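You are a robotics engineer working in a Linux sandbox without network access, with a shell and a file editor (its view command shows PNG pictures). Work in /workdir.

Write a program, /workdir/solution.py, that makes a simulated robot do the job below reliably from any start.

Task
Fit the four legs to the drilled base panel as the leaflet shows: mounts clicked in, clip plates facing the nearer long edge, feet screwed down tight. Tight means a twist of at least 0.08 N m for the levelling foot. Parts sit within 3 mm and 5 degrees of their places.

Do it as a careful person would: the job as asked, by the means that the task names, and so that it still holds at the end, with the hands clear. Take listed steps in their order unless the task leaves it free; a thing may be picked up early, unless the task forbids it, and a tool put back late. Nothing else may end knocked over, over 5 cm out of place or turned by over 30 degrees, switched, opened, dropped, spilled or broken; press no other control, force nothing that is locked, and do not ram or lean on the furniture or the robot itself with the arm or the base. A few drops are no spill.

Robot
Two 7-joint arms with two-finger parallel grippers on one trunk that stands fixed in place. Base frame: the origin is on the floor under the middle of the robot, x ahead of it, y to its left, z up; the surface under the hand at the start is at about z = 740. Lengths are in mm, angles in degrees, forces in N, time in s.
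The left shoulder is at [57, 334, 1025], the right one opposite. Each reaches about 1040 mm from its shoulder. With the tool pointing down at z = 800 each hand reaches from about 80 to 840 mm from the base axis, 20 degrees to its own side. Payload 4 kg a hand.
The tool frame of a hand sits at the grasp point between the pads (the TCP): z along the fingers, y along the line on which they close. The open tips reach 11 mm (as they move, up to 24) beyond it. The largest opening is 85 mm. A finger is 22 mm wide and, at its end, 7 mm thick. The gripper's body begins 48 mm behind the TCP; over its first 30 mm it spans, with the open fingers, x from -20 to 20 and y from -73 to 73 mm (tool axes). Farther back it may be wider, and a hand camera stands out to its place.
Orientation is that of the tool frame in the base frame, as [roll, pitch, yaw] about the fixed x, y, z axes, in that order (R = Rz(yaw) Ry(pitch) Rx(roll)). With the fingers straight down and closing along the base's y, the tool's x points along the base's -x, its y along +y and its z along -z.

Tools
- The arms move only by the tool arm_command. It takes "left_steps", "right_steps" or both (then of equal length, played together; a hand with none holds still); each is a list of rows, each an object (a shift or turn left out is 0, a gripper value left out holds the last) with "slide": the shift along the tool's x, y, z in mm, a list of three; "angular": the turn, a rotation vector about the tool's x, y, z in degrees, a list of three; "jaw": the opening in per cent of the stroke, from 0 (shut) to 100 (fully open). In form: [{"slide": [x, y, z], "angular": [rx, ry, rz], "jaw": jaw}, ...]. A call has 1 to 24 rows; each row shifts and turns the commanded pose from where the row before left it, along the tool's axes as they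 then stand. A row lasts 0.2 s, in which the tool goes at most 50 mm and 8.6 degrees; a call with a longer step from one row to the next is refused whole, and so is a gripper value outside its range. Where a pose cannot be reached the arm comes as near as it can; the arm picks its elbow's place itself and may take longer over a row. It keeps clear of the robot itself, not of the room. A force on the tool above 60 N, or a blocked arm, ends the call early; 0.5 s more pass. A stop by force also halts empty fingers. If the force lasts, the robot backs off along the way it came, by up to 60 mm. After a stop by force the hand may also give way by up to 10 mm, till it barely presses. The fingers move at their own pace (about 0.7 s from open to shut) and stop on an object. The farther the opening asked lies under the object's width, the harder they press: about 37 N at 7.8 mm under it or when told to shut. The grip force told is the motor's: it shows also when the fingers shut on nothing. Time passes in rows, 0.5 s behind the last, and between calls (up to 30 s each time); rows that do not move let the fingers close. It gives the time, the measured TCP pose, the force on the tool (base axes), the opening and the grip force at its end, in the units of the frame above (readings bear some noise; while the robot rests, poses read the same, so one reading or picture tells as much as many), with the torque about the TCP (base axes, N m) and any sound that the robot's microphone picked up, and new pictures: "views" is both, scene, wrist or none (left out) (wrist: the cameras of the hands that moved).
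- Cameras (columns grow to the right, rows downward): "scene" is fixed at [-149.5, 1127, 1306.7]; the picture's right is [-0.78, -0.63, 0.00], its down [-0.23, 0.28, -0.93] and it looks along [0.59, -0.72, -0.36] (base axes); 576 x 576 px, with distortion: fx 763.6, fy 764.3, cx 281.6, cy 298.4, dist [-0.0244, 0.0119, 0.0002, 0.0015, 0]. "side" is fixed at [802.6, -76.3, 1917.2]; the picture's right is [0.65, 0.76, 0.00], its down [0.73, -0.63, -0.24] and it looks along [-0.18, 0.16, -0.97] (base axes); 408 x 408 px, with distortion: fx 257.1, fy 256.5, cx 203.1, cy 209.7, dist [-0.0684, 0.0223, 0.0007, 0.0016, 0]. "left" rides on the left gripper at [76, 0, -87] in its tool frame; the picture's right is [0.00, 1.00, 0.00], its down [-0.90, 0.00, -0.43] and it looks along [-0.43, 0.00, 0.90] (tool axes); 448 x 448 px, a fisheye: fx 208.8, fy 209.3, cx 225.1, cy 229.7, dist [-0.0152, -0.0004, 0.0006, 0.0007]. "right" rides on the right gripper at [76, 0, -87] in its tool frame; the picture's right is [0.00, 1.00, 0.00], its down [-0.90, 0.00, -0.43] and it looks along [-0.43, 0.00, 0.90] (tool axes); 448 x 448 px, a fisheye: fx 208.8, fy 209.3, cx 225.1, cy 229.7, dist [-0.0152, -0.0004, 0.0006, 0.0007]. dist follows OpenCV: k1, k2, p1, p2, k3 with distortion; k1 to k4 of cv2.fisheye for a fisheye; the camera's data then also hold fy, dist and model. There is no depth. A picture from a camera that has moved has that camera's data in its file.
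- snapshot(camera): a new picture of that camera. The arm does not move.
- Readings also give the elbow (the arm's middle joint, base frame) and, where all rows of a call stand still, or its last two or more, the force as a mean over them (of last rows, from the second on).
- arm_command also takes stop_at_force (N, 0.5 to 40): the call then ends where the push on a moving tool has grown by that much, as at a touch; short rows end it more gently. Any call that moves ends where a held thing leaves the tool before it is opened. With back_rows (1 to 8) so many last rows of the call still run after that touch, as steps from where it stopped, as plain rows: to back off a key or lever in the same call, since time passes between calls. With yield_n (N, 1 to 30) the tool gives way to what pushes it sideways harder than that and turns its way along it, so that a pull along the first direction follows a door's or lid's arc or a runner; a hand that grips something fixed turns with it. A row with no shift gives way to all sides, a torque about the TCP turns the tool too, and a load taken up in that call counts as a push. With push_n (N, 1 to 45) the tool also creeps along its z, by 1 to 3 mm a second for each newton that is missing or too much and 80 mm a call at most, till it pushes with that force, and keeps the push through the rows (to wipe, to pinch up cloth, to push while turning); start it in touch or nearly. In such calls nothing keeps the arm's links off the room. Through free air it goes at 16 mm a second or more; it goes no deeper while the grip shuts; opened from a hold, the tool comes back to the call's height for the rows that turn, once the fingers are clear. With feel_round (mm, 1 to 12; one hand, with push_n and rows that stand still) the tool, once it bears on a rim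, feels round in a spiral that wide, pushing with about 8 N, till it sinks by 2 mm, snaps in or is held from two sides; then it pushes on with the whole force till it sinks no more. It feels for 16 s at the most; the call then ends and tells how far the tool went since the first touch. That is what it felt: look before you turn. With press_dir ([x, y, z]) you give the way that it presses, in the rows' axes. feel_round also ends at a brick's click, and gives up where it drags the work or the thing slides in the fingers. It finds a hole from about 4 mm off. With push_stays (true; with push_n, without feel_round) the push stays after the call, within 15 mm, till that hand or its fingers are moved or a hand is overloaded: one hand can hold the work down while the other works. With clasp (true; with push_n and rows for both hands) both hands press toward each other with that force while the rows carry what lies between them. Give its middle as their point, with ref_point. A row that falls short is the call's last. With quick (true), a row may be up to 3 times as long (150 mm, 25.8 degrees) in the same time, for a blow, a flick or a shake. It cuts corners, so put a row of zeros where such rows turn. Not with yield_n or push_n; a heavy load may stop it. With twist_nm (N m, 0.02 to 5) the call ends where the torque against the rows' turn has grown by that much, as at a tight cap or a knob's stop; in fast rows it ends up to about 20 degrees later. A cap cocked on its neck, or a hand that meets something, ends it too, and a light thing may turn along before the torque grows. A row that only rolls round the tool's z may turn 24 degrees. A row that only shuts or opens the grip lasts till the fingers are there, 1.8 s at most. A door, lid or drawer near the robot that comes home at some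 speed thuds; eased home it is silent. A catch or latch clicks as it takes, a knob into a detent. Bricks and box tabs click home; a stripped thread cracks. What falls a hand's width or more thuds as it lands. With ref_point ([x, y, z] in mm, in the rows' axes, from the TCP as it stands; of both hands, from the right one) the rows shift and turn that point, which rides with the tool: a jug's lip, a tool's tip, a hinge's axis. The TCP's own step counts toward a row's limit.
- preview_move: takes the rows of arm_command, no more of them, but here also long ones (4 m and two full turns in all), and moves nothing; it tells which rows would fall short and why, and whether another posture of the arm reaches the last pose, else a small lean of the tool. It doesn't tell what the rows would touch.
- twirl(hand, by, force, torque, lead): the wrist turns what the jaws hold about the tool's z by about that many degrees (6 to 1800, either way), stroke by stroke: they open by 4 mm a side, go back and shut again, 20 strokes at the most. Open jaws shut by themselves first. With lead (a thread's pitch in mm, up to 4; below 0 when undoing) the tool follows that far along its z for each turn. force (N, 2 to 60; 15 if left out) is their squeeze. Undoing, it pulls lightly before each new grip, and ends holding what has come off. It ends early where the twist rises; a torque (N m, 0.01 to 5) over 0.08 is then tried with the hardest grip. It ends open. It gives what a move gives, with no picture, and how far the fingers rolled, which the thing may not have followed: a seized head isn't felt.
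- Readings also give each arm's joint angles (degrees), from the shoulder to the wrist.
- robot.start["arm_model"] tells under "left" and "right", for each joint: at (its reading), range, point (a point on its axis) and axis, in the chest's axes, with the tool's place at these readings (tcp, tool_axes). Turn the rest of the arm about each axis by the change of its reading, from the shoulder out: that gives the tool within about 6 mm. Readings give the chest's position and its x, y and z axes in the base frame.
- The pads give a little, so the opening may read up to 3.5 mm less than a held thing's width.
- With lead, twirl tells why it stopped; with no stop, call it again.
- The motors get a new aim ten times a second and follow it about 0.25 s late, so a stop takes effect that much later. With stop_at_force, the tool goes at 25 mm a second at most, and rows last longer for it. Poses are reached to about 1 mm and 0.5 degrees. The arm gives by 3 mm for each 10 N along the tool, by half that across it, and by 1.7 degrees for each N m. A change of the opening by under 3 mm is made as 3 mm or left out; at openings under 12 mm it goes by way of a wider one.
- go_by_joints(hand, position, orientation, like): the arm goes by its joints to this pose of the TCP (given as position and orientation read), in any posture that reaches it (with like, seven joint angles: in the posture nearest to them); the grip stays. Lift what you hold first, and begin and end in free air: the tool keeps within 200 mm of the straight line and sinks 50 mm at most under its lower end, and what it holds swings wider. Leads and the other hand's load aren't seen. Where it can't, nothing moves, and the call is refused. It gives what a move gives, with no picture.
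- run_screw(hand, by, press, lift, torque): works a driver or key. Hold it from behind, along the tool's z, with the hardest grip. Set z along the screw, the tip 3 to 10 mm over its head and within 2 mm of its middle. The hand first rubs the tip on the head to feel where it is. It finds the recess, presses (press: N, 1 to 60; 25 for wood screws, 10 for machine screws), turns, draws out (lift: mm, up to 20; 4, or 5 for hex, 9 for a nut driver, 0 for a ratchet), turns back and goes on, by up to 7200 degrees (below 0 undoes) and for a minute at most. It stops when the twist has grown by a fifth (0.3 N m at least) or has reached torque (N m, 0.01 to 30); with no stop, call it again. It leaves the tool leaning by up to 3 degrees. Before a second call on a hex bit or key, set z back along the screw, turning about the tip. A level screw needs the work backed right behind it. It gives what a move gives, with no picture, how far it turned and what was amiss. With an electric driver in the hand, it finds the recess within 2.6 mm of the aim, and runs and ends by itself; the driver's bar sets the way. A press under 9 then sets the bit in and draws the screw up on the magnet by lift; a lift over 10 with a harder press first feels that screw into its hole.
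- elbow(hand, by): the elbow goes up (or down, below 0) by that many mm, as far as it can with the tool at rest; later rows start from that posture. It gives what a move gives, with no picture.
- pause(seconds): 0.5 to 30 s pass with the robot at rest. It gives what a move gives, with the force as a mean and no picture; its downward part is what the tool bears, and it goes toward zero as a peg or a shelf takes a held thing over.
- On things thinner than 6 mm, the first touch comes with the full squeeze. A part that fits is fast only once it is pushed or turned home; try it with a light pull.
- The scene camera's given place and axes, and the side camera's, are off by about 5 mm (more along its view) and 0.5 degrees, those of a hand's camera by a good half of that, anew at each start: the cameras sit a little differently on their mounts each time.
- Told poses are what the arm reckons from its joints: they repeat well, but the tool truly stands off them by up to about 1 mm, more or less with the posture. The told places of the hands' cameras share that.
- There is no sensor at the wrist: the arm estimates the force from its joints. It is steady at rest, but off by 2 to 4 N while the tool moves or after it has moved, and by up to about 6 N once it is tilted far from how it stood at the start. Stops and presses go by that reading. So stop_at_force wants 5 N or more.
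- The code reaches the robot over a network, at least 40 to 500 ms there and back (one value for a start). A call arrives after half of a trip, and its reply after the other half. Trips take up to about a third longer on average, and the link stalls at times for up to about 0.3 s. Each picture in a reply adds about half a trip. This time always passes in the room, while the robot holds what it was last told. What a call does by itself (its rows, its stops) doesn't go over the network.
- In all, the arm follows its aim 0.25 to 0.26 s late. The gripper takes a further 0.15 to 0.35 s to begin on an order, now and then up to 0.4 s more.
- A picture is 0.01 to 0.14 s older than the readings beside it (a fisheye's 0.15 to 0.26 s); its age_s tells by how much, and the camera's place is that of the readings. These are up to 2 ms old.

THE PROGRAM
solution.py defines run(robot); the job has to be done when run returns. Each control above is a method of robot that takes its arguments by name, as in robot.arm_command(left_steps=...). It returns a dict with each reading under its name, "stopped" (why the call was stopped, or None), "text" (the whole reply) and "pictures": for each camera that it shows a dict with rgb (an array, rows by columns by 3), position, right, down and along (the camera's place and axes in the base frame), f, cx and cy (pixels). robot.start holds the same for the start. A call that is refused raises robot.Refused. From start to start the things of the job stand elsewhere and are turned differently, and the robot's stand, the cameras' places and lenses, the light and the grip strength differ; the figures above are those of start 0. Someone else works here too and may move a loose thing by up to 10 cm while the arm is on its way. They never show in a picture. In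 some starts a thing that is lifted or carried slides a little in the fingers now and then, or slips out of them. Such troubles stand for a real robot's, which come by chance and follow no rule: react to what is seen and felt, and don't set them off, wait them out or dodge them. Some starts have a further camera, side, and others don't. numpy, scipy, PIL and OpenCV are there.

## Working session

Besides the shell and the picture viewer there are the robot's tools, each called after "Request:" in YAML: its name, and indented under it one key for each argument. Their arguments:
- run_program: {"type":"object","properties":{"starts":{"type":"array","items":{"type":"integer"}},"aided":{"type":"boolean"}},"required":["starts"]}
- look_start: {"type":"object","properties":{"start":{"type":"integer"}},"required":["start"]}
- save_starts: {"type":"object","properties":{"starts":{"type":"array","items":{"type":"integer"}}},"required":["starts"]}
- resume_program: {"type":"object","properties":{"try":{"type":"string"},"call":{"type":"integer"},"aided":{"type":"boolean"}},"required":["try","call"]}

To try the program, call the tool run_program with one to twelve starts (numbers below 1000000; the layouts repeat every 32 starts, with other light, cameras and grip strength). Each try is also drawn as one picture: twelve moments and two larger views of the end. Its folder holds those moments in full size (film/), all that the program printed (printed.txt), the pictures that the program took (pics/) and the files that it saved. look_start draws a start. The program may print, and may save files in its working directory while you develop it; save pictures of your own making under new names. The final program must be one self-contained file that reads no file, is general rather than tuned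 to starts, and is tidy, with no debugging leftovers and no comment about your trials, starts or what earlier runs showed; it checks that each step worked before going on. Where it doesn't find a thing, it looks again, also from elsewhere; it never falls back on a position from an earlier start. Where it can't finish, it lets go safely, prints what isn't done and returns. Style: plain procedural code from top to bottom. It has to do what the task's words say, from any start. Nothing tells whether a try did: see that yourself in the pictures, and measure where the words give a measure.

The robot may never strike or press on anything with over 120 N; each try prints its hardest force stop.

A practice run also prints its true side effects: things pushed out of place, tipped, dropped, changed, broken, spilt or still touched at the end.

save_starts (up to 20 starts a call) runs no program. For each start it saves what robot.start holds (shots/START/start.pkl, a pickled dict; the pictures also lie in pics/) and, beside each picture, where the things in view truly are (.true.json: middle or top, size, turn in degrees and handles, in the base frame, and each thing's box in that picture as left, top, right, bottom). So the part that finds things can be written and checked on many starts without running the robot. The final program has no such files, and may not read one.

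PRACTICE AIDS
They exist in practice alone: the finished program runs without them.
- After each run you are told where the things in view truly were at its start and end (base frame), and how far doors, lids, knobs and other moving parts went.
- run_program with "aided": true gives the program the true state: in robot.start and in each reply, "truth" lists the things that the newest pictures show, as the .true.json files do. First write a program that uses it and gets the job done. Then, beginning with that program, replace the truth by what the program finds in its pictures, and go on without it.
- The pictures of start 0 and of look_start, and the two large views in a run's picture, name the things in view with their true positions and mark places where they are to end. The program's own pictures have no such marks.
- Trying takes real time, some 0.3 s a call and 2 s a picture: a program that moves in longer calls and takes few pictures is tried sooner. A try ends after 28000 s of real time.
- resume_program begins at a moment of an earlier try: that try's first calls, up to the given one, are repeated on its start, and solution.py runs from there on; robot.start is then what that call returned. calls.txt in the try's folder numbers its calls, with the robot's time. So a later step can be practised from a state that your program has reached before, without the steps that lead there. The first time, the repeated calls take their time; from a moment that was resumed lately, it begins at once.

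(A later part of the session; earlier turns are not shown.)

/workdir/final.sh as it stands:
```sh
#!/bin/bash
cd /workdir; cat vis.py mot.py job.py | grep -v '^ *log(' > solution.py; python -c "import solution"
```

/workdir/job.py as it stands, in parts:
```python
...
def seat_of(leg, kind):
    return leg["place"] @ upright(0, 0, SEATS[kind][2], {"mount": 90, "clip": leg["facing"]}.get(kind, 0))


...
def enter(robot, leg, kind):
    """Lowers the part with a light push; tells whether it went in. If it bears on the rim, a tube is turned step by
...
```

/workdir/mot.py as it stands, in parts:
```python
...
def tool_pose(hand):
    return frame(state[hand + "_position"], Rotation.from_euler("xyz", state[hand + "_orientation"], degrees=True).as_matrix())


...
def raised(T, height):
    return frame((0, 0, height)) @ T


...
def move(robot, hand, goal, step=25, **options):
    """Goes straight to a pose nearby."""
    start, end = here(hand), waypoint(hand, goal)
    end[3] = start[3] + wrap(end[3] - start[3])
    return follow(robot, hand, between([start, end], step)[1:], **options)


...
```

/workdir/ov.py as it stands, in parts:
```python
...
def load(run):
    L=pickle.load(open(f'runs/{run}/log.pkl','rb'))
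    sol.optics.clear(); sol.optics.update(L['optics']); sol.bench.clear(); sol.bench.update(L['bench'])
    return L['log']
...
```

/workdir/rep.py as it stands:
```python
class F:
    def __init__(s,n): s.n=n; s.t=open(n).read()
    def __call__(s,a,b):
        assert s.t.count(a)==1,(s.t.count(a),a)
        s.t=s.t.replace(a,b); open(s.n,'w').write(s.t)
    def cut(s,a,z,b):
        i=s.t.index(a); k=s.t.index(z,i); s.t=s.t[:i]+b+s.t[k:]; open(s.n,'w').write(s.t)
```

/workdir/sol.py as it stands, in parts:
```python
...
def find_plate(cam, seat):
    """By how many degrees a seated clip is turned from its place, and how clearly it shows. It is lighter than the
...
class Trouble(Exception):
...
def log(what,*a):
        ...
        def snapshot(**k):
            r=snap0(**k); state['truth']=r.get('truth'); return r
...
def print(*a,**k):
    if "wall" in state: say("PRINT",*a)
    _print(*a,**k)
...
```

```bash
cd /workdir && cat > t82.py <<'E'
import glob,pickle,numpy as np
R=[r for f in sorted(glob.glob('/tmp/chk_*.pkl')) for r in pickle.load(open(f,'rb'))]
print(len(R))
# stage by order per leg
from collections import defaultdict
for r in R:
    r['sh']=np.linalg.norm(r['shift'][:2])
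print('with clip (max c>0.25):',sum(max(r['c'],r['c0'])>0.25 for r in R))
print('big shifts or disagreement')
for r in R:
    if max(r['c'],r['c0'])>0.14 and (r['sh']>1.3 or min(r['c'],r['c0'])<0.45 or abs(r['y']-r['y0'])>1):
        print(r['run'],r['n'],r['leg'],r['z'],r['shift'].round(1),round(r['q'],2),'c',round(r['c'],2),r['y'],'c0',round(r['c0'],2),r['y0'])
no=[r for r in R if max(r['c'],r['c0'])<=0.25]
print('no clip: max c',np.sort([r['c'] for r in no])[-5:].round(2),'c0',np.sort([r['c0'] for r in no])[-5:].round(2))
yes=[r for r in R if max(r['c'],r['c0'])>0.25]
print('shift pct',np.percentile([r['sh'] for r in yes],[50,90,99,100]).round(2))
print('c pct',np.percentile([r['c'] for r in yes],[0,1,5,50]).round(2),'c0',np.percentile([r['c0'] for r in yes],[0,1,5,50]).round(2))
f=[r for r in R if r['z']>150]
print('foot q',np.percentile([r['qs']['foot'][0] for r in f],[0,1,5,50]).round(2), 'd',np.percentile([r['qs']['foot'][1] for r in f],[50,95,100]).round(2))
for k in('mount','tube'):
    print(k,'q hist',np.histogram([r['qs'][k][0] for r in no],np.arange(0,1.01,.1))[0])
E
python t82.py
```

```text
484
with clip (max c>0.25): 247
big shifts or disagreement
028_start1000 351 far left 134 [ 1.3  0.3 -0. ] 0.78 c 0.56 -0.5 c0 0.65 -1.0
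028_start1001 144 near left 134 [4.3 4.7 0. ] 0.22 c 0.27 9.0 c0 0.15 0.0
028_start1001 501 far left 160 [-1.2 -3.3  0. ] 0.27 c 0.17 3.0 c0 0.16 0.0
028_start1001 555 far left 162 [-1.2 -6.3 -0. ] 0.27 c 0.19 -38.0 c0 0.17 -1.0
028_start1001 658 far left 159 [0.8 1.5 0. ] 0.92 c 0.14 -3.0 c0 0.14 -2.0
028_start1001 676 far left 160 [1.5 1.2 0. ] 0.94 c 0.14 -2.5 c0 0.17 -0.5
028_start1001 694 near right 161 [1.1 1.7 0. ] 1.0 c 0.07 22.5 c0 0.17 -11.0
028_start1001 728 near right 160 [1.1 1.5 0. ] 1.0 c 0.1 21.5 c0 0.16 -14.0
028_start1001 793 near right 161 [1.  1.6 0. ] 1.0 c 0.1 22.0 c0 0.15 -11.0
028_start1001 857 near right 160 [1.1 1.6 0. ] 1.0 c 0.08 22.0 c0 0.15 -13.5
028_start1001 890 near right 161 [1.3 1.5 0.1] 1.0 c 0.08 23.0 c0 0.18 -11.5
028_start1001 924 near right 161 [1.3 1.3 0.1] 1.0 c 0.09 23.0 c0 0.18 -9.5
028_start1001 990 near right 162 [1.6 1.5 0. ] 1.0 c -0.01 3.5 c0 0.17 -13.0
028_start1002 63 far right 134 [-4.9  4.7  0. ] 0.16 c 0.21 -7.5 c0 0.18 -3.0
028_start1005 141 near left 134 [4.5 4.6 0. ] 0.18 c 0.25 -2.5 c0 0.19 0.5
028_start1005 445 far left 160 [-1.1  1.4  0.1] 0.99 c 0.23 5.0 c0 0.21 10.5
028_start1005 489 far left 159 [-0.7  1.4  0. ] 0.98 c 0.73 3.5 c0 0.68 3.5
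028_start1005 503 far left 161 [-0.9  1.4  0. ] 0.98 c 0.63 1.5 c0 0.56 1.0
028_start1005 575 far right 160 [0.9 1.6 0. ] 0.7 c 0.79 0.5 c0 0.84 1.5
028_start1006 153 near left 136 [ 1.2 -0.1  0. ] 1.0 c -0.01 1.0 c0 0.14 19.5
028_start1007 101 near right 134 [ 1.6 -0.2  0.1] 0.94 c -0.0 4.0 c0 0.14 19.0
028_start1008 482 far right 160 [1.5 0.3 0. ] 0.8 c 0.47 -0.5 c0 0.89 -0.5
028_start1011 77 far right 133 [1.1 0.8 0.1] 0.99 c 0.15 -22.0 c0 0.09 -19.5
028_start1011 259 far right 133 [-1.7  0.4  0. ] 0.85 c 0.58 -0.5 c0 0.81 -0.5
028_start1011 321 near left 134 [-1.3  0.1  0. ] 0.78 c 0.75 0.0 c0 0.93 0.0
038_start1012 120 far left 135 [-4.9 -3.9  0. ] 0.19 c 0.36 6.5 c0 0.26 0.5
038_start1012 299 far right 135 [-4.9 -0.1  0.1] 0.87 c -0.07 -2.0 c0 0.78 0.5
038_start1012 353 far right 134 [ 0.8 -0.2  0. ] 0.82 c 0.28 0.0 c0 0.27 1.0
038_start1012 368 far right 134 [0.6 0.  0. ] 0.73 c 0.32 0.5 c0 0.32 -1.0
038_start1013 91 near right 135 [ 4.3 -4.3  0. ] 0.2 c 0.38 2.0 c0 0.28 -2.0
038_start1013 181 near left 135 [4.8 4.5 0. ] 0.21 c 0.23 -2.5 c0 0.22 0.0
038_start1013 449 far left 160 [ 2.   0.3 -0. ] 0.77 c 0.52 -2.5 c0 0.73 -2.0
038_start1013 461 far left 160 [-5.7  0.8  0. ] 0.9 c 0.04 -39.5 c0 0.79 0.5
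038_start1013 560 near right 161 [-1.6  0.6  0. ] 0.77 c 0.72 0.0 c0 0.79 -0.5
038_start1014 283 near right 135 [-1.8  0.3  0. ] 0.73 c 0.76 -0.5 c0 0.82 -0.5
038_start1015 277 near left 134 [ 1.3 -0.1  0. ] 1.0 c 0.09 29.5 c0 0.14 18.5
038_start1015 478 far left 134 [ 1.7 -0.3 -0. ] 0.69 c 0.68 0.0 c0 0.59 0.0
038_start1015 498 near left 134 [ 1.3  0.1 -0. ] 0.99 c 0.79 0.0 c0 0.71 0.0
038_start1015 564 far left 159 [ 1.8 -0.5  0. ] 0.69 c 0.64 0.5 c0 0.6 1.5
038_start1015 598 near right 161 [ 1.5 -0.   0.1] 1.0 c 0.85 -1.0 c0 0.78 -1.5
038_start1015 630 far right 160 [-4.  -0.2  0.1] 0.88 c 0.15 -5.5 c0 0.79 0.5
038_start1015 633 far right 161 [ 1.6 -0.   0. ] 0.77 c 0.85 0.5 c0 0.87 0.5
038_start1015 645 near left 160 [ 1.4  0.  -0. ] 0.99 c 0.67 0.5 c0 0.6 1.0
038_start1016 83 far right 134 [-6.7 -4.5  0. ] 0.19 c 0.21 9.0 c0 0.15 -1.5
038_start1016 301 far right 135 [-1.8  0.4  0. ] 0.98 c 0.88 0.5 c0 0.63 0.0
038_start1016 322 near right 134 [-1.7  0.6  0. ] 0.69 c 0.91 -0.5 c0 0.78 -1.0
038_start1016 342 far left 135 [-1.2  0.6  0.1] 0.98 c 0.89 0.5 c0 0.91 0.5
038_start1016 458 far left 160 [-1.2  0.9  0.1] 0.98 c 0.87 1.0 c0 0.79 1.5
038_start1016 491 near right 161 [-1.3  0.9  0. ] 0.67 c 0.81 -0.5 c0 0.73 -0.5
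038_start1016 504 far right 161 [-1.5  0.5  0. ] 0.99 c 0.73 0.0 c0 0.64 0.5
038_start1016 576 far right 161 [-1.4  0.6  0. ] 1.0 c 0.62 1.0 c0 0.48 2.0
038_start1016 579 far right 161 [-1.2  0.6  0. ] 1.0 c 0.74 0.5 c0 0.55 1.0
038_start1016 583 near right 161 [-1.8  0.8  0. ] 0.68 c 0.78 0.0 c0 0.7 0.0
038_start1017 326 near left 134 [-1.7 -0.2  0. ] 0.96 c 0.94 0.5 c0 0.96 1.0
038_start1017 362 near left 160 [-1.9 -0.3  0. ] 0.68 c 0.77 0.5 c0 0.7 0.5
038_start1017 535 near left 161 [-1.6 -0.1  0. ] 0.67 c 0.89 0.5 c0 0.81 0.5
038_start1018 117 far left 133 [-4.4  4.6  0. ] 0.18 c 0.24 1.5 c0 0.18 -0.5
038_start1018 299 far right 134 [2.1 0.1 0.1] 0.69 c 0.91 -1.0 c0 0.95 -1.0
038_start1019 130 far left 134 [-0.1  0.2  0. ] 1.0 c 0.17 15.0 c0 0.17 14.5
038_start1019 155 near left 133 [ 0.5 -0.2 -0. ] 0.99 c 0.09 8.5 c0 0.15 10.0
038_start1022 168 near left 134 [5.4 3.8 0. ] 0.23 c 0.25 9.5 c0 0.22 4.0
038_start1022 348 far right 134 [ 1.1 -0.8  0.1] 0.85 c 0.97 0.0 c0 0.94 -0.5
038_start1022 370 near right 134 [-0.4 -1.3  0. ] 0.76 c 0.95 -0.5 c0 0.96 -0.5
038_start1022 471 near left 159 [-1. -1.  0.] 0.91 c 0.69 0.5 c0 0.78 0.5
038_start1022 548 near right 160 [ 0.7 -1.2  0.1] 0.93 c 0.8 1.0 c0 0.84 1.0
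038_start1022 591 far right 161 [ 1.2 -0.8  0.1] 0.88 c 0.92 0.0 c0 0.97 -0.5
038_start1022 595 near right 159 [ 0.8 -1.   0.1] 0.96 c 0.85 0.5 c0 0.91 1.0
no clip: max c [0.21 0.21 0.23 0.23 0.24] c0 [0.18 0.18 0.18 0.21 0.22]
shift pct [0.65 1.56 6.31 6.59]
c pct [-0.07  0.2   0.51  0.76] c0 [0.15 0.24 0.57 0.77]
foot q [0.08 0.08 0.09 0.85] d [0.68 2.   7.81]
mount q hist [  2   2   2   0   0  61  62   0   1 107]
tube q hist [111   3   3   0   0   0   0   0   1 119]
```

```bash
cd /workdir && python - <<'E'
from rep import F
j=F('job.py')
j('''    log('plate', yaw, contrast, shift)
    return yaw if contrast > 0.25 else None
''','''    if contrast < 0.5:  # the plate's edge may have passed for the mount's
        yaw, contrast = max((yaw, contrast), find_plate(cam, seat_of(leg, "clip")), key=lambda found: found[1])
    log('plate', yaw, contrast, shift)
    return yaw if contrast > 0.25 else None
''')
E
sed -n 513,522p job.py; cat runs/038_start1016/printed.txt; ls runs/038_start1016; grep -n -i "block" runs/038_start1016/calls.txt | cut -c1-400; head -c 1500 runs/038_start1016/calls.txt
```

```text
def clip_turn(cam, leg):
    """By how many degrees the picture shows the leg's clip turned from its place, or None if it shows no clip."""
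    seat, upper = seat_of(leg, "mount"), [(PARTS[kind]["solids"], seat_of(leg, kind)) for kind in ("tube", "clip", "foot")]
    shift = (fit_part("mount", seat, [cam], (3, 3, 0.3, 0.05, 0.05, 0.5), upper)[0] - seat)[:3, 3]
    yaw, contrast = find_plate(cam, frame(shift * (1, 1, 0)) @ seat_of(leg, "clip"))
    if contrast < 0.5:  # the plate's edge may have passed for the mount's
        yaw, contrast = max((yaw, contrast), find_plate(cam, seat_of(leg, "clip")), key=lambda found: found[1])
    log('plate', yaw, contrast, shift)
    return yaw if contrast > 0.25 else None

far right leg, mount: the right arm was stopped on its way (stopped in row 8 (right hand): the arm was blocked; the commanded pose is now the measured one)
near left leg, clip: the part slipped out of the fingers
far right leg, foot: the part slipped out of the fingers
All four legs are fitted.
calls.txt
film
film.png
pics
printed.txt
solution.py
1 0.1 s snapshot
2 0.4 s snapshot
3 5.3 s arm_command
4 10.8 s arm_command
5 16.3 s arm_command
6 16.4 s snapshot
7 19.0 s arm_command
8 19.1 s snapshot
9 22.7 s arm_command
10 22.9 s snapshot
11 27.1 s arm_command
12 27.2 s snapshot
13 31.4 s arm_command
14 31.6 s snapshot
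15 35.8 s arm_command
16 35.9 s snapshot
17 40.7 s arm_command
18 40.9 s snapshot
19 43.7 s arm_command
20 43.8 s snapshot
21 46.4 s arm_command
22 46.6 s snapshot
23 50.9 s arm_command
24 55.8 s arm_command
25 56.0 s snapshot
26 58.5 s arm_command
27 58.7 s snapshot
28 62.3 s arm_command
29 62.5 s snapshot
30 66.7 s arm_command
31 66.8 s snapshot
32 71.0 s arm_command
33 71.2 s snapshot
34 75.3 s arm_command
35 75.5 s snapshot
36 80.1 s arm_command
37 80.3 s snapshot
38 83.0 s arm_command
39 83.2 s snapshot
40 85.8 s arm_command
41 86.0 s snapshot
42 106.6 s arm_command
43 106.8 s snapshot
44 108.4 s arm_command
45 109.5 s arm_command
46 114.2 s arm_command
47 116.4 s arm_command
48 121.6 s arm_command
49 121.8 s snapshot
50 123.8 s arm_command
51 125.2 s arm_command
52 127.5 s arm_command
53 129.8 s arm_command
54 146.6 s arm_command
55 149.0 s arm_command
56 152.4 s arm_command
57 152.6 s snapshot
58 154.2 s arm_command
59 156.8 s arm_command
60 158.1 s arm_command
61 160.2 s arm_command
62 161.4 s arm_command
63 162.3 s arm_command
64 164.6 s arm_command
65 164.8 s snapshot
66 168.2 s arm_command
67 168.4 s snapshot
68 170.9 s arm_command
69 171.1 s snapshot
70 176.9 s arm_command
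71 178.1 s arm_comman
```

```bash
cd /workdir && cat mot.py
```

```text
# ---------------------------------------------------------------- moving an arm

SIDE = {"left": 1, "right": -1}
DOWN = np.diag([-1.0, 1.0, -1.0])
UPPER_ARM, FOREARM, WRIST = 421.0, 315.0, 309.5
SPAN, BEND = 730.0, 106.0  # the most that is asked from shoulder to wrist, and of the wrist's bend
PARKING = (-190, 440, 250, 120)
HAND_BACK = [prism(disc(48, corners=12), -370, -76), prism(oblong(30, 105, -28, 28), -130, -66)]

state = {"hand": "right", "surveys": 0, "changes": [], "avoided": [], "tried": []}  # the newest readings, and notes
optics = {}  # for each hand: how its camera sits, and where it saw the panel
bench = {}  # the panel's pose and the map of the table
things = []  # the parts known: kind, pose and, once fitted, leg
held = {}  # the part in the fingers


class Trouble(Exception):
    """A step did not work out; it can be tried again."""


def note(reply):
    state.update(reply)
    if "snap" in reply.get("text", ""):
        state["clicked"] = True
    return reply


def other(hand):
    return "left" if hand == "right" else "right"


def tool_pose(hand):
    return frame(state[hand + "_position"], Rotation.from_euler("xyz", state[hand + "_orientation"], degrees=True).as_matrix())


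def gap_of(hand):
    return round(state[hand + "_finger_gap"])


def pointing(position, yaw, tilt=(0, 0, 0)):
    """A tool pose: fingers down and camera toward the robot, then turned by yaw, then tilted."""
    return frame(position, turn(tilt) @ turn((0, 0, yaw)) @ DOWN)


def raised(T, height):
    return frame((0, 0, height)) @ T


def shoulder(hand):
    return np.asarray(state["chest position"]) + np.array([60, 330 * SIDE[hand], 0]) @ np.asarray(state["chest axes"])


def bearing(hand, position):
    x, y, _ = position - shoulder(hand)
    return np.degrees(np.arctan2(y, x))


def waypoint(hand, T, roll=172):
    """A tool pose as position, yaw and tilt, with the yaw counted so that the wrist's roll is nearest to this one."""
    axis = np.cross((0, 0, -1), T[:3, 2])
    tilt = unit(axis) * np.degrees(np.arctan2(np.linalg.norm(axis), -T[2, 2]))
    near = bearing(hand, apply(T, (0, 0, -WRIST))) + SIDE[hand] * roll
    return np.r_[T[:3, 3], near + wrap(heading(turn(-tilt) @ T[:3, :3] @ DOWN) - near), tilt]


def here(hand):
    return waypoint(hand, tool_pose(hand), 172 - state[hand + "_joint angles"][6])


def bend_of(hand, T):
    """About how far the wrist is bent at this tool pose."""
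    reach = apply(T, (0, 0, -WRIST)) - shoulder(hand)
    span = np.linalg.norm(reach)
    elbow = np.arccos(min((FOREARM ** 2 + span ** 2 - UPPER_ARM ** 2) / (2 * FOREARM * span), 1))
    return np.degrees(np.arccos(reach @ T[:3, 2] / span) - 0.7 * elbow)


def within_reach(hand, T):
    """The pose, leaning outward about the TCP by as much as the arm's length and the wrist's bend ask."""
    wrist, root = -T[:3, 2], shoulder(hand) - T[:3, 3]
    far = np.linalg.norm(root)
    widest = np.arccos(np.clip((WRIST ** 2 + far ** 2 - SPAN ** 2) / (2 * WRIST * far), -1, 1))
    excess = max(np.degrees(np.arccos(wrist @ root / far) - widest), 0)
    for more in np.arange(0, 40, 0.5):
        leaning = frame(T[:3, 3], turn((excess + more) * unit(np.cross(wrist, root))) @ T[:3, :3])
        if bend_of(hand, leaning) < BEND:
            break
    return leaning


def strain(hand, T, beyond=0):
    """How awkward a tool pose is for the arm; infinite if it is out of reach by more than beyond."""
    wrist = apply(T, (0, 0, -WRIST))
    span = np.linalg.norm(wrist - shoulder(hand))
    if not 290 < span < SPAN + beyond or T[2, 2] > -0.48:
        return np.inf
    point, bend = waypoint(hand, T), bend_of(hand, T)
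    roll, tilt = abs(SIDE[hand] * (point[3] - bearing(hand, wrist)) - 172), np.linalg.norm(point[4:])
    if roll > 168 - tilt / 3 or bend > BEND + beyond:
        return np.inf
    return (max(span - 660, 0) / 35) ** 2 + (max(35 - bend, 0) / 10) ** 2 + 2 * (roll / 168) ** 4 + tilt / 20 + (tilt / 40) ** 4


def between(corners, step):
    """Waypoints along the corners, a row apart."""
    points = [corners[0]]
    for a, b in zip(corners, corners[1:]):
        length = max(np.linalg.norm(b[:3] - a[:3]) / step, (abs(b[3] - a[3]) + np.linalg.norm(b[4:] - a[4:])) / 8)
        points += list(np.linspace(a, b, int(length + 0.99) + 1)[1:])
    return np.array(points)


def pose_at(hand, point):
    return within_reach(hand, pointing(point[:3], point[3], point[4:]))


def rows_along(T, poses):
    """The rows that take the tool from T through these poses."""
    rows = []
    for goal in poses:
        while T is not goal:
            change = np.linalg.inv(T) @ goal
            slide, angular = change[:3, 3], Rotation.from_matrix(change[:3, :3]).as_rotvec(degrees=True)
            parts = np.ceil(max(np.linalg.norm(slide) / 49, np.linalg.norm(angular) / 8.5, 1))
            rows.append({"slide": (slide / parts).tolist(), "angular": (angular / parts).tolist()})
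            T = goal if parts == 1 else T @ frame(slide / parts, turn(angular / parts))
    return rows


def play(robot, hand, rows, **options):
    """Runs the rows; gives the reason if they were stopped. Raises Trouble if what was held is gone."""
    state["hand"] = hand
    for i in range(0, len(rows), 24):
        reply = note(robot.arm_command(**{hand + "_steps": rows[i:i + 24]}, **options))
        log('play', hand, reply, options)
        if held and ("left the tool" in (reply["stopped"] or "") or gap_of(hand) < max(held["width"] - 8, 2)):
            held.clear()
            raise Trouble("the part slipped out of the fingers")
        if reply["stopped"]:
            return reply["stopped"]
    return None


def follow(robot, hand, points, **options):
    return play(robot, hand, rows_along(tool_pose(hand), [pose_at(hand, p) for p in points]) + [{}], **options)


def move(robot, hand, goal, step=25, **options):
    """Goes straight to a pose nearby."""
    start, end = here(hand), waypoint(hand, goal)
    end[3] = start[3] + wrap(end[3] - start[3])
    return follow(robot, hand, between([start, end], step)[1:], **options)


def set_jaws(robot, hand, gap):
    play(robot, hand, [{"jaw": min(gap / 0.85, 100)}])


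def press(robot, hand, force, rows, **options):
    """Pushes straight down with this force while the rows run."""
    down = -tool_pose(hand)[2, :3]
    return play(robot, hand, rows, push_n=force, press_dir=down.tolist(), **options)

# ---------------------------------------------------------------- keeping clear

def obstacles(but=()):
    """Points on all that stands on the table, but for these things."""
    clouds = [apply(t["T"], wire(t["kind"])) for t in things if not any(t is b for b in but)]
    clouds += [apply(upright(*bench["panel"]), solid["wire"]) for solid in [BOARD] + CLEATS]
    return np.concatenate(clouds + [bench["fixtures"]])


def load_solid(kind, hold):
    """A box round the part held, in the tool frame."""
    points = apply(hold, wire(kind))
    low, high = points.min(0), points.max(0)
    return prism(oblong(low[0], high[0], low[1], high[1]), low[2], high[2])


def headroom(solids, T, cloud, margin):
    """How far the solids placed at T have to rise to clear the ground and the points by this margin."""
    corners = apply(T, gathered(solids, "corners"))
    rise = np.max(ground(bench["panel"], corners) + margin - corners[:, 2])
    near = np.all((cloud[:, :2] > corners[:, :2].min(0) - margin) & (cloud[:, :2] < corners[:, :2].max(0) + margin), axis=1)
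    points = apply(np.linalg.inv(T), cloud[near])
    for s in solids:
        rate = -s["normals"] @ T[2, :3]
        rate = np.where(np.abs(rate) < 1e-9, 1e-9, rate)
        t = (s["offsets"] + margin - points @ s["normals"].T) / rate
        enters, leaves = t[:, rate < 0].max(1), t[:, rate > 0].min(1)
        rise = leaves[enters < leaves].max(initial=rise)
    return rise


def skim(hand, corners, solids, cloud, floor, step):
    """Waypoints over the corners, no lower than floor and just high enough to clear what lies under them."""
    points = between([np.r_[c[:2], floor, c[3:]] for c in corners], step)
    for _ in range(2):
        points[:, 2] += [max(headroom(solids, pose_at(hand, p), cloud, 11), 0) for p in points]
    apart = np.abs(np.arange(len(points))[:, None] - np.arange(len(points)))
    points[:, 2] = np.max(points[:, 2] - step * np.maximum(apart - 1, 0), axis=1)
    return points


def exposure(points):
    """How much harm a part could take that fell on this way: from high up, or near the table's edges."""
    local = apply(np.linalg.inv(upright(*bench["panel"])), points[:, :3])
    inside = np.minimum(local[:, 0] + TABLE_FRONT, TABLE_SIDE - np.abs(local[:, 1]))
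    return np.sum(local[:, 2] + 150 * np.exp(-inside / 70))


def travel(robot, hand, goal, load=None):
    """Takes the hand to a pose: up, across and down. What lies beside the leaflet is left and approached from the
    front. An empty hand passes over all the parts; a load is carried slowly and low, round what stands tall."""
    start, end, cloud = here(hand), waypoint(hand, goal), obstacles()
    solids = hand_solids(gap_of(hand)) + HAND_BACK + ([load] if load else [])
    front = bench["panel"][0] + 100
    a, b = (np.r_[min(point[0], front), point[1:]] for point in (start, end))
    if np.linalg.norm(end[:2] - start[:2]) < 30:
        a, b = start, end
    if load:
        aside = np.r_[unit(np.array([b[1] - a[1], a[0] - b[0]])), np.zeros(5)]
        middles = [(a + b) / 2 + offset * aside for offset in (0, -40, 40, -80, 80, -120, 120)]
        step, floor = 24, min(start[2], end[2])
        points = min((skim(hand, [start, a, m, b, end], solids, cloud, floor, step)
                      for m in middles[:1] + [m for m in middles[1:] if m[0] < front]), key=exposure)
    else:
        step = 45
        points = skim(hand, [start, a, b, end], solids, cloud, max(start[2], end[2], TABLE + 145), step)
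    log('travel', hand, points, load)
    stopped = follow(robot, hand, np.r_[between([start, points[0]], step)[1:], points, between([points[-1], end], step)])
    log('arrived', hand, goal)
    if stopped:
        raise Trouble("the %s arm was stopped on its way (%s)" % (hand, stopped))


def check_arrival(hand, goal):
    miss = np.linalg.inv(tool_pose(hand)) @ within_reach(hand, goal)
    if np.linalg.norm(miss[:3, 3]) > 8 or Rotation.from_matrix(miss[:3, :3]).magnitude() > 0.1:
        raise Trouble("the %s arm did not get to its place" % hand)


def station(hand, x, y, height, roll, tilt=0):
    """A pose over the table, from the panel's middle toward the hand's own side, leaning outward by tilt."""
    position = np.r_[bench["panel"][:2] + (x, SIDE[hand] * y), TABLE + height]
    way = bearing(hand, position)
    return pointing(position, way + SIDE[hand] * roll, turn((0, 0, way)) @ (0, -tilt, 0))


def park(robot, hand):
    goal = station(hand, *PARKING)
    if np.linalg.norm(tool_pose(hand)[:3, 3] - goal[:3, 3]) > 20:
        travel(robot, hand, goal)


def unwind(robot, hand):
    """Brings an arm that is wound far round, or whose wrist has flipped, into the posture with room to all sides."""
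    joints, goal = state[hand + "_joint angles"], station(hand, *PARKING)
    if max(abs(joints[0]), abs(joints[2]), abs(joints[4]) + 30) < 120 and joints[5] > 0:
        return
    park(robot, hand)
    try:
        note(robot.go_by_joints(hand=hand, position=goal[:3, 3].tolist(), like=[0, 25, 0, 95, 0, 65, 50],
                                orientation=Rotation.from_matrix(goal[:3, :3]).as_euler("xyz", degrees=True).tolist()))
    except robot.Refused as refusal:
        print(refusal)
    log('unwound', joints, state[hand + "_joint angles"], state[hand + "_position"], state["stopped"])


def take_over(robot, hand):
    """Gets the other hand out of the way and makes this one ready."""
    park(robot, other(hand))
    unwind(robot, hand)
    if gap_of(hand) < 80:
        set_jaws(robot, hand, 85)

# ---------------------------------------------------------------- looking

def snap(robot, hand):
    picture = robot.snapshot(camera=hand)["pictures"][hand]
    lens = state.setdefault(hand + " lens", np.linalg.inv(tool_pose(hand)) @ told_pose(picture))
    return dict(picture, tool=tool_pose(hand), lens=lens, gap=gap_of(hand))


def develop(hand, shot):
    cam = camera(shot, optics[hand]["mounting"])
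    return dict(cam, tones=tones(cam, optics[hand]["white"]))


def look(robot, hand):
    return develop(hand, snap(robot, hand))


def shots_from(robot, hand, stations):
    shots = []
    for place in stations:
        travel(robot, hand, station(hand, *place))
        shots.append(snap(robot, hand))
        log('shot', hand, 'station', shots[-1], place)
    return shots


def neighbours(position, but=()):
    """The things near a place, as solids whose outlines are not to be mixed up with those sought."""
    return [(PARTS[t["kind"]]["solids"], t["T"]) for t in things
            if np.linalg.norm(t["T"][:2, 3] - position[:2]) < 220 and not any(t is b for b in but)]


NEAR_VIEWS = [(-40, 250, 245, 10), (-20, 460, 245, 10)]
HOLE_VIEWS = [(-70, 140, 120, 10), (-70, 140, 120, 100), (-70, 140, 120, 190), (0, 120, 120, 280), (90, 120, 130, 190, 25)]
PANEL_VIEWS = [(0, 60, 200, 60), (-40, 130, 200, 170)]
FAR_VIEWS = [(140, 280, 210, 180, 30), (130, 450, 210, 180, 30)]


def find_panel(robot):
    """The panel's rough pose, from what the hands see where they are or from further places."""
    bench.update(panel=np.array([600, 0, PANEL_TOP, 0]), fixtures=np.zeros((0, 3)))
    cams = [camera(snap(robot, hand)) for hand in SIDE]
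    for hand, roll in (("left", 20), ("right", 20), ("left", 110), ("right", 110), (None, None)):
        score, panel = guess_panel(cams)
        if score > 12:
            return panel
        if hand:
            take_over(robot, hand)
            cams += [camera(shot) for shot in shots_from(robot, hand, [(-60, 170 - roll, 260, roll)])]
    raise Trouble("the drilled panel was not found")


def lacking(known):
    return [kind for kind in PARTS if sum(t["kind"] == kind for t in known) < 4]


def recognise(cams, area):
    """Adds the parts that the pictures show in the area to the things; gives the places still unexplained."""
    found, doubts = find_parts(cams, bench, things, area, lacking(things))
    things.extend(filter(is_sure, found))
    if lacking(things):
        found, doubts = find_parts(cams, bench, things, area, lacking(things), True)
        for thing in sorted(found, key=lambda t: -t["quality"]):
            things.extend([thing] if thing["kind"] in lacking(things) else [])
    log('things', things)
    return doubts


def within(radius, places):
    return np.any([np.linalg.norm(bench["grid"][..., :2] - p[:2], axis=2) < radius for p in places], 0)


def look_closer(robot, doubts):
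    """While a part is missing, looks at the unexplained places from nearby and from three sides."""
    for place in doubts[:3]:
        if lacking(things):
            x, y = place[:2] - bench["panel"][:2]
            hand = "left" if y > 0 else "right"
            take_over(robot, hand)
            views = [(np.clip(x, -130, 130) - 20, abs(y), 160, roll, 20 * (x > 130)) for roll in (50, 170, 290)]
            recognise([develop(hand, shot) for shot in shots_from(robot, hand, views)], within(70, [place]))


def explore(robot):
    """Finds the panel, calibrates each hand's camera on its holes, and maps the table and the parts."""
    cams = []
    bench["panel"] = find_panel(robot)
    for hand in SIDE:
        take_over(robot, hand)
        shots = shots_from(robot, hand, NEAR_VIEWS + HOLE_VIEWS + FAR_VIEWS)
        mounting, panel, white, miss = calibrate(shots[len(NEAR_VIEWS):-len(FAR_VIEWS)], bench["panel"])
        log('calibrated', hand, mounting, panel, white, miss)
        if miss > 1:
            raise Trouble("the holes in the panel were not seen well enough")
        optics[hand] = {"mounting": mounting, "panel": panel, "white": white}
        cams += [develop(hand, shot) for shot in shots]
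    bench.update(map_bench(cams, np.mean([optics[hand]["panel"] for hand in SIDE], 0)))
    things.clear()
    look_closer(robot, recognise(cams, bench["open"]))


def survey(robot, hand):
    """Looks over the hand's side of the table anew, each time from somewhat different places."""
    take_over(robot, hand)
    state["surveys"] += 1
    shift = 30 * np.array([np.cos(2.4 * state["surveys"]), np.sin(2.4 * state["surveys"])]) - (10, 0)
    places = [(x + shift[0], y + shift[1], *rest) for x, y, *rest in FAR_VIEWS[::-1] + PANEL_VIEWS + NEAR_VIEWS]
    cams = [develop(hand, shot) for shot in shots_from(robot, hand, places)]
    middle = bench["panel"][1]
    things[:] = [t for t in things if t.get("leg") or SIDE[hand] * (middle_of(t["kind"], t["T"])[1] - middle) < -90]
    look_closer(robot, recognise(cams, SIDE[hand] * (bench["grid"][..., 1] - middle) > -110))


def has_changed(cam, around):
    """Whether the picture shows a part newly come near these places. A place that was looked into before is not told again."""
    changes = find_parts([cam], bench, things, within(130, around), lacking([t for t in things if t.get("leg")]))[0]
    changes = [t for t in changes if t["quality"] > SURE[t["kind"]] - 0.1]
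    places = [t["T"][:3, 3] for t in changes if all(np.linalg.norm(t["T"][:3, 3] - p) > 30 for p in state["changes"])]
    log('changes', changes, places)
    state["changes"] += places
    return bool(places)
```

```bash
cd /workdir && sed -n 40,100p runs/038_start1016/calls.txt | tr '\n' ';'; echo; ls runs/038_start1016/pics | grep json | sort -n | sed -n 15,45p | tr '\n' ' '; python - <<'E'
import json,glob,numpy as np
fs=sorted(glob.glob('runs/038_start1016/pics/*.json'),key=lambda f:int(f.split('/')[-1].split('_')[0]))
for f in fs[20:42]:
    j=json.load(open(f)); print(f.split('/')[-1],np.round(j['position']),np.round(j['along'],2))
E
```

```text
40 85.8 s arm_command;41 86.0 s snapshot;42 106.6 s arm_command;43 106.8 s snapshot;44 108.4 s arm_command;45 109.5 s arm_command;46 114.2 s arm_command;47 116.4 s arm_command;48 121.6 s arm_command;49 121.8 s snapshot;50 123.8 s arm_command;51 125.2 s arm_command;52 127.5 s arm_command;53 129.8 s arm_command;54 146.6 s arm_command;55 149.0 s arm_command;56 152.4 s arm_command;57 152.6 s snapshot;58 154.2 s arm_command;59 156.8 s arm_command;60 158.1 s arm_command;61 160.2 s arm_command;62 161.4 s arm_command;63 162.3 s arm_command;64 164.6 s arm_command;65 164.8 s snapshot;66 168.2 s arm_command;67 168.4 s snapshot;68 170.9 s arm_command;69 171.1 s snapshot;70 176.9 s arm_command;71 178.1 s arm_command;72 178.3 s snapshot;73 182.7 s arm_command;74 182.9 s snapshot;75 188.3 s arm_command;76 188.4 s snapshot;77 191.0 s arm_command;78 191.2 s snapshot;79 203.3 s arm_command;80 203.5 s snapshot;81 204.9 s arm_command;82 206.0 s arm_command;83 210.1 s arm_command;84 212.1 s arm_command;85 215.9 s arm_command;86 216.1 s snapshot;87 218.4 s arm_command;88 220.1 s arm_command;89 221.6 s arm_command;90 223.9 s arm_command;91 226.1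 s arm_command;92 228.4 s arm_command;93 230.7 s arm_command;94 232.8 s arm_command;95 235.1 s arm_command;96 236.5 s arm_command;97 237.4 s arm_command;98 238.8 s arm_command;99 242.8 s arm_command;100 242.9 s snapshot;
029_left.json 033_right.json 035_right.json 038_right.json 040_right.json 043_right.json 045_right.json 048_right.json 050_right.json 053_right.json 056_right.json 064_right.json 074_right.json 083_right.json 086_right.json 088_right.json 092_right.json 094_right.json 097_right.json 099_right.json 102_right.json 109_right.json 125_right.json 127_right.json 135_right.json 148_right.json 152_left.json 160_left.json 173_left.json 175_left.json 183_left.json 045_right.json [ 625. -123.  946.] [-0.13  0.41 -0.9 ]
048_right.json [726. -49. 980.] [-0.03  0.06 -1.  ]
050_right.json [ 765. -206. 1063.] [ 0.07  0.01 -1.  ]
053_right.json [ 754. -381. 1063.] [ 0.08 -0.   -1.  ]
056_right.json [ 595. -419.  972.] [-0.42 -0.12 -0.9 ]
064_right.json [698. -80. 894.] [-0.43 -0.   -0.9 ]
074_right.json [651.  55. 901.] [-0.43 -0.   -0.9 ]
083_right.json [770. -80. 976.] [-0.43 -0.   -0.9 ]
086_right.json [ 723. -398. 1064.] [ 0.08 -0.01 -1.  ]
088_right.json [ 735. -221. 1063.] [ 0.08  0.01 -1.  ]
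092_right.json [ 504.   29. 1026.] [ 0.38 -0.2  -0.9 ]
094_right.json [ 592.  -27. 1027.] [-0.34 -0.27 -0.9 ]
097_right.json [ 456. -204. 1071.] [ 0.43  0.05 -0.9 ]
099_right.json [ 479. -382. 1072.] [ 0.41 -0.14 -0.9 ]
102_right.json [576. 132. 968.] [-0.   -0.44 -0.9 ]
109_right.json [692. -75. 896.] [-0.   -0.43 -0.9 ]
125_right.json [768. -79. 977.] [-0.43 -0.   -0.9 ]
127_right.json [ 680. -376.  972.] [-0.42 -0.05 -0.91]
135_right.json [509. -81. 894.] [ 0.43 -0.   -0.9 ]
148_right.json [439. -81. 977.] [ 0.43  0.   -0.9 ]
152_left.json [726. 486. 971.] [-0.33  0.28 -0.9 ]
160_left.json [692. 239. 893.] [ 0.   -0.43 -0.9 ]
```

```bash
cd /workdir && cat > solution.py <<'E'
def run(robot):
    print(robot.start["text"])
    robot.snapshot(camera="right")
    robot.snapshot(camera="scene")
E
```

```text
(no output)
```

Request:
resume_program:
  try: "038_start1016"
  call: 54

```text
start 1016: the program ran to its end; ended at 147 s after 2 calls; force stops 0; side effects: wl mount1 is still touched; picture: runs/039_start1016/film.png
truly, at the start (base frame, mm): leg tube middle [697.0, 408.0, 782.0], turned 89.0 degrees; kickboard clip middle [454.0, 489.0, 748.0], turned 176.0 degrees; leg tube middle [488.0, -201.0, 782.0], turned -95.0 degrees; kickboard clip middle [450.0, -283.0, 748.0], turned -74.0 degrees; leg tube middle [670.0, 318.0, 782.0], turned -105.0 degrees; kickboard clip middle [526.0, 502.0, 748.0], turned 103.0 degrees; leg tube middle [628.0, -217.0, 782.0], turned -123.0 degrees; kickboard clip middle [558.0, -287.0, 748.0], turned 115.0 degrees; leg mount middle [470.0, 373.0, 757.0], turned 109.0 degrees; levelling foot middle [585.0, 344.0, 755.0], turned -49.0 degrees; leg mount middle [523.0, -440.0, 757.0], turned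 107.0 degrees; levelling foot middle [720.0, -369.0, 755.0], turned -61.0 degrees; leg mount middle [668.0, 533.0, 757.0], turned -40.0 degrees; levelling foot middle [539.0, 603.0, 755.0], turned -13.0 degrees; leg mount middle [606.0, -383.0, 757.0], turned 96.0 degrees; levelling foot middle [726.0, -286.0, 755.0], turned -175.0 degrees
truly, at the end (base frame, mm): leg tube middle [697.0, 408.0, 782.0], turned 89.0 degrees; kickboard clip middle [454.0, 489.0, 748.0], turned 176.0 degrees; leg tube middle [488.0, -201.0, 782.0], turned -95.0 degrees; kickboard clip middle [450.0, -283.0, 748.0], turned -74.0 degrees; leg tube middle [670.0, 318.0, 782.0], turned -105.0 degrees; kickboard clip middle [526.0, 502.0, 748.0], turned 103.0 degrees; leg tube middle [628.0, -217.0, 782.0], turned -123.0 degrees; kickboard clip middle [558.0, -287.0, 748.0], turned 115.0 degrees; leg mount middle [470.0, 373.0, 757.0], turned 109.0 degrees; levelling foot middle [585.0, 344.0, 755.0], turned -49.0 degrees; leg mount middle [691.0, -81.0, 766.0], turned 89.0 degrees; levelling foot middle [720.0, -369.0, 755.0], turned -61.0 degrees; leg mount middle [668.0, 533.0, 757.0], turned -40.0 degrees; levelling foot middle [539.0, 603.0, 755.0], turned -13.0 degrees; leg mount middle [606.0, -383.0, 757.0], turned 96.0 degrees; levelling foot middle [726.0, -286.0, 755.0], turned -175.0 degrees
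time: 146.6
left_position: [413.5, 509.4, 990.0]
left_orientation: [179.9, 0.0, -32.8]
left_wrist_force: [-0.4, 0.8, 0.1]
left_mean force: [-0.2, 1.11, -0.22]
left_ft_torque: [0.02, -0.12, 0.04]
left_finger_gap: 85.1
left_finger_force: 0.2
left_joint angles: [-13.8, 15.3, 17.1, 99.8, -4.9, 65.7, 65.1]
left_elbow: [169.0, 363.0, 1430.0]
right_position: [692.3, -80.7, 796.3]
right_orientation: [-179.7, -1.4, -0.8]
right_wrist_force: [10.0, 0.2, 6.0]
right_mean force: [1.52, -1.25, 6.78]
right_ft_torque: [0.05, -0.19, 0.39]
right_finger_gap: 42.3
right_finger_force: 41.0
right_joint angles: [24.6, 63.4, 9.0, 46.7, -8.3, 69.0, -18.5]
right_elbow: [405.0, -178.1, 1212.0]
right joints allow a turn about the tool's z of: [170.0, -210.0]
the right tool went since the first touch: [-2.8, -0.9, 0.3]
chest position: [-0.0, 0.0, 1024.6]
chest axes: [[1.0, 0.0, -0.0001], [0.0, 1.0, 0.0], [0.0001, 0.0, 1.0]]
```

Request:
resume_program:
  try: "038_start1016"
  call: 55

```text
start 1016: the program ran to its end; ended at 150 s after 2 calls; force stops 0; side effects: wl mount1 is still touched; picture: runs/040_start1016/film.png
truly, at the start (base frame, mm): leg tube middle [697.0, 408.0, 782.0], turned 89.0 degrees; kickboard clip middle [454.0, 489.0, 748.0], turned 176.0 degrees; leg tube middle [488.0, -201.0, 782.0], turned -95.0 degrees; kickboard clip middle [450.0, -283.0, 748.0], turned -74.0 degrees; leg tube middle [670.0, 318.0, 782.0], turned -105.0 degrees; kickboard clip middle [526.0, 502.0, 748.0], turned 103.0 degrees; leg tube middle [628.0, -217.0, 782.0], turned -123.0 degrees; kickboard clip middle [558.0, -287.0, 748.0], turned 115.0 degrees; leg mount middle [470.0, 373.0, 757.0], turned 109.0 degrees; levelling foot middle [585.0, 344.0, 755.0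], turned -49.0 degrees; leg mount middle [523.0, -440.0, 757.0], turned 107.0 degrees; levelling foot middle [720.0, -369.0, 755.0], turned -61.0 degrees; leg mount middle [668.0, 533.0, 757.0], turned -40.0 degrees; levelling foot middle [539.0, 603.0, 755.0], turned -13.0 degrees; leg mount middle [606.0, -383.0, 757.0], turned 96.0 degrees; levelling foot middle [726.0, -286.0, 755.0], turned -175.0 degrees
truly, at the end (base frame, mm): leg tube middle [697.0, 408.0, 782.0], turned 89.0 degrees; kickboard clip middle [454.0, 489.0, 748.0], turned 176.0 degrees; leg tube middle [488.0, -201.0, 782.0], turned -95.0 degrees; kickboard clip middle [450.0, -283.0, 748.0], turned -74.0 degrees; leg tube middle [670.0, 318.0, 782.0], turned -105.0 degrees; kickboard clip middle [526.0, 502.0, 748.0], turned 103.0 degrees; leg tube middle [628.0, -217.0, 782.0], turned -123.0 degrees; kickboard clip middle [558.0, -287.0, 748.0], turned 115.0 degrees; leg mount middle [470.0, 373.0, 757.0], turned 109.0 degrees; levelling foot middle [585.0, 344.0, 755.0], turned -49.0 degrees; leg mount middle [684.0, -79.0, 783.0], turned 90.0 degrees; levelling foot middle [720.0, -369.0, 755.0], turned -61.0 degrees; leg mount middle [668.0, 533.0, 757.0], turned -40.0 degrees; levelling foot middle [539.0, 603.0, 755.0], turned -13.0 degrees; leg mount middle [606.0, -383.0, 757.0], turned 96.0 degrees; levelling foot middle [726.0, -286.0, 755.0], turned -175.0 degrees
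time: 149.0
left_position: [413.3, 509.4, 989.8]
left_orientation: [179.9, 0.1, -32.8]
left_wrist_force: [-0.9, -1.5, -0.5]
left_ft_torque: [0.29, -0.15, 0.11]
left_finger_gap: 85.1
left_finger_force: 0.1
left_joint angles: [-13.8, 15.4, 17.1, 99.8, -4.9, 65.7, 65.1]
left_elbow: [168.8, 363.1, 1429.8]
right_position: [678.0, -81.9, 806.7]
right_orientation: [-178.2, -8.8, -0.3]
right_wrist_force: [3.9, 0.2, -8.2]
right_ft_torque: [0.34, -0.11, 0.16]
right_finger_gap: 42.3
right_finger_force: 40.8
right_joint angles: [26.7, 55.0, 9.1, 64.6, -7.2, 52.2, -18.2]
right_elbow: [370.9, -180.1, 1265.8]
right joints allow a turn about the tool's z of: [180.0, -230.0]
chest position: [-0.0, 0.0, 1024.6]
chest axes: [[1.0, 0.0, -0.0002], [0.0, 1.0, 0.0], [0.0002, 0.0, 1.0]]
stops so far: 1
stopped in row 8 (right hand): the arm was blocked; the commanded pose is now the measured one
```

```bash
cd /workdir && python - <<'E'
from rep import F
j=F('job.py')
j('''        if enter(robot, leg, kind):
            break
    else:
''','''        if enter(robot, leg, kind):
            break
        move(robot, hand, raised(tool_pose(hand), 25), step=5)
    else:
''')
E
./final.sh && md5sum solution.py && mkdir -p old/v30 && cp vis.py mot.py job.py old/v30/ && cp solution.py old/v30/solution_final.py && diff old/v29/solution_final.py solution.py; awk 'length>128' solution.py | wc -l
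```

```text
0aa76de1f4f034ee9bbc41d6efd54fe3  solution.py
1402a1403
>         move(robot, hand, raised(tool_pose(hand), 25), step=5)
1451a1453,1454
>     if contrast < 0.5:  # the plate's edge may have passed for the mount's
>         yaw, contrast = max((yaw, contrast), find_plate(cam, seat_of(leg, "clip")), key=lambda found: found[1])
0
```

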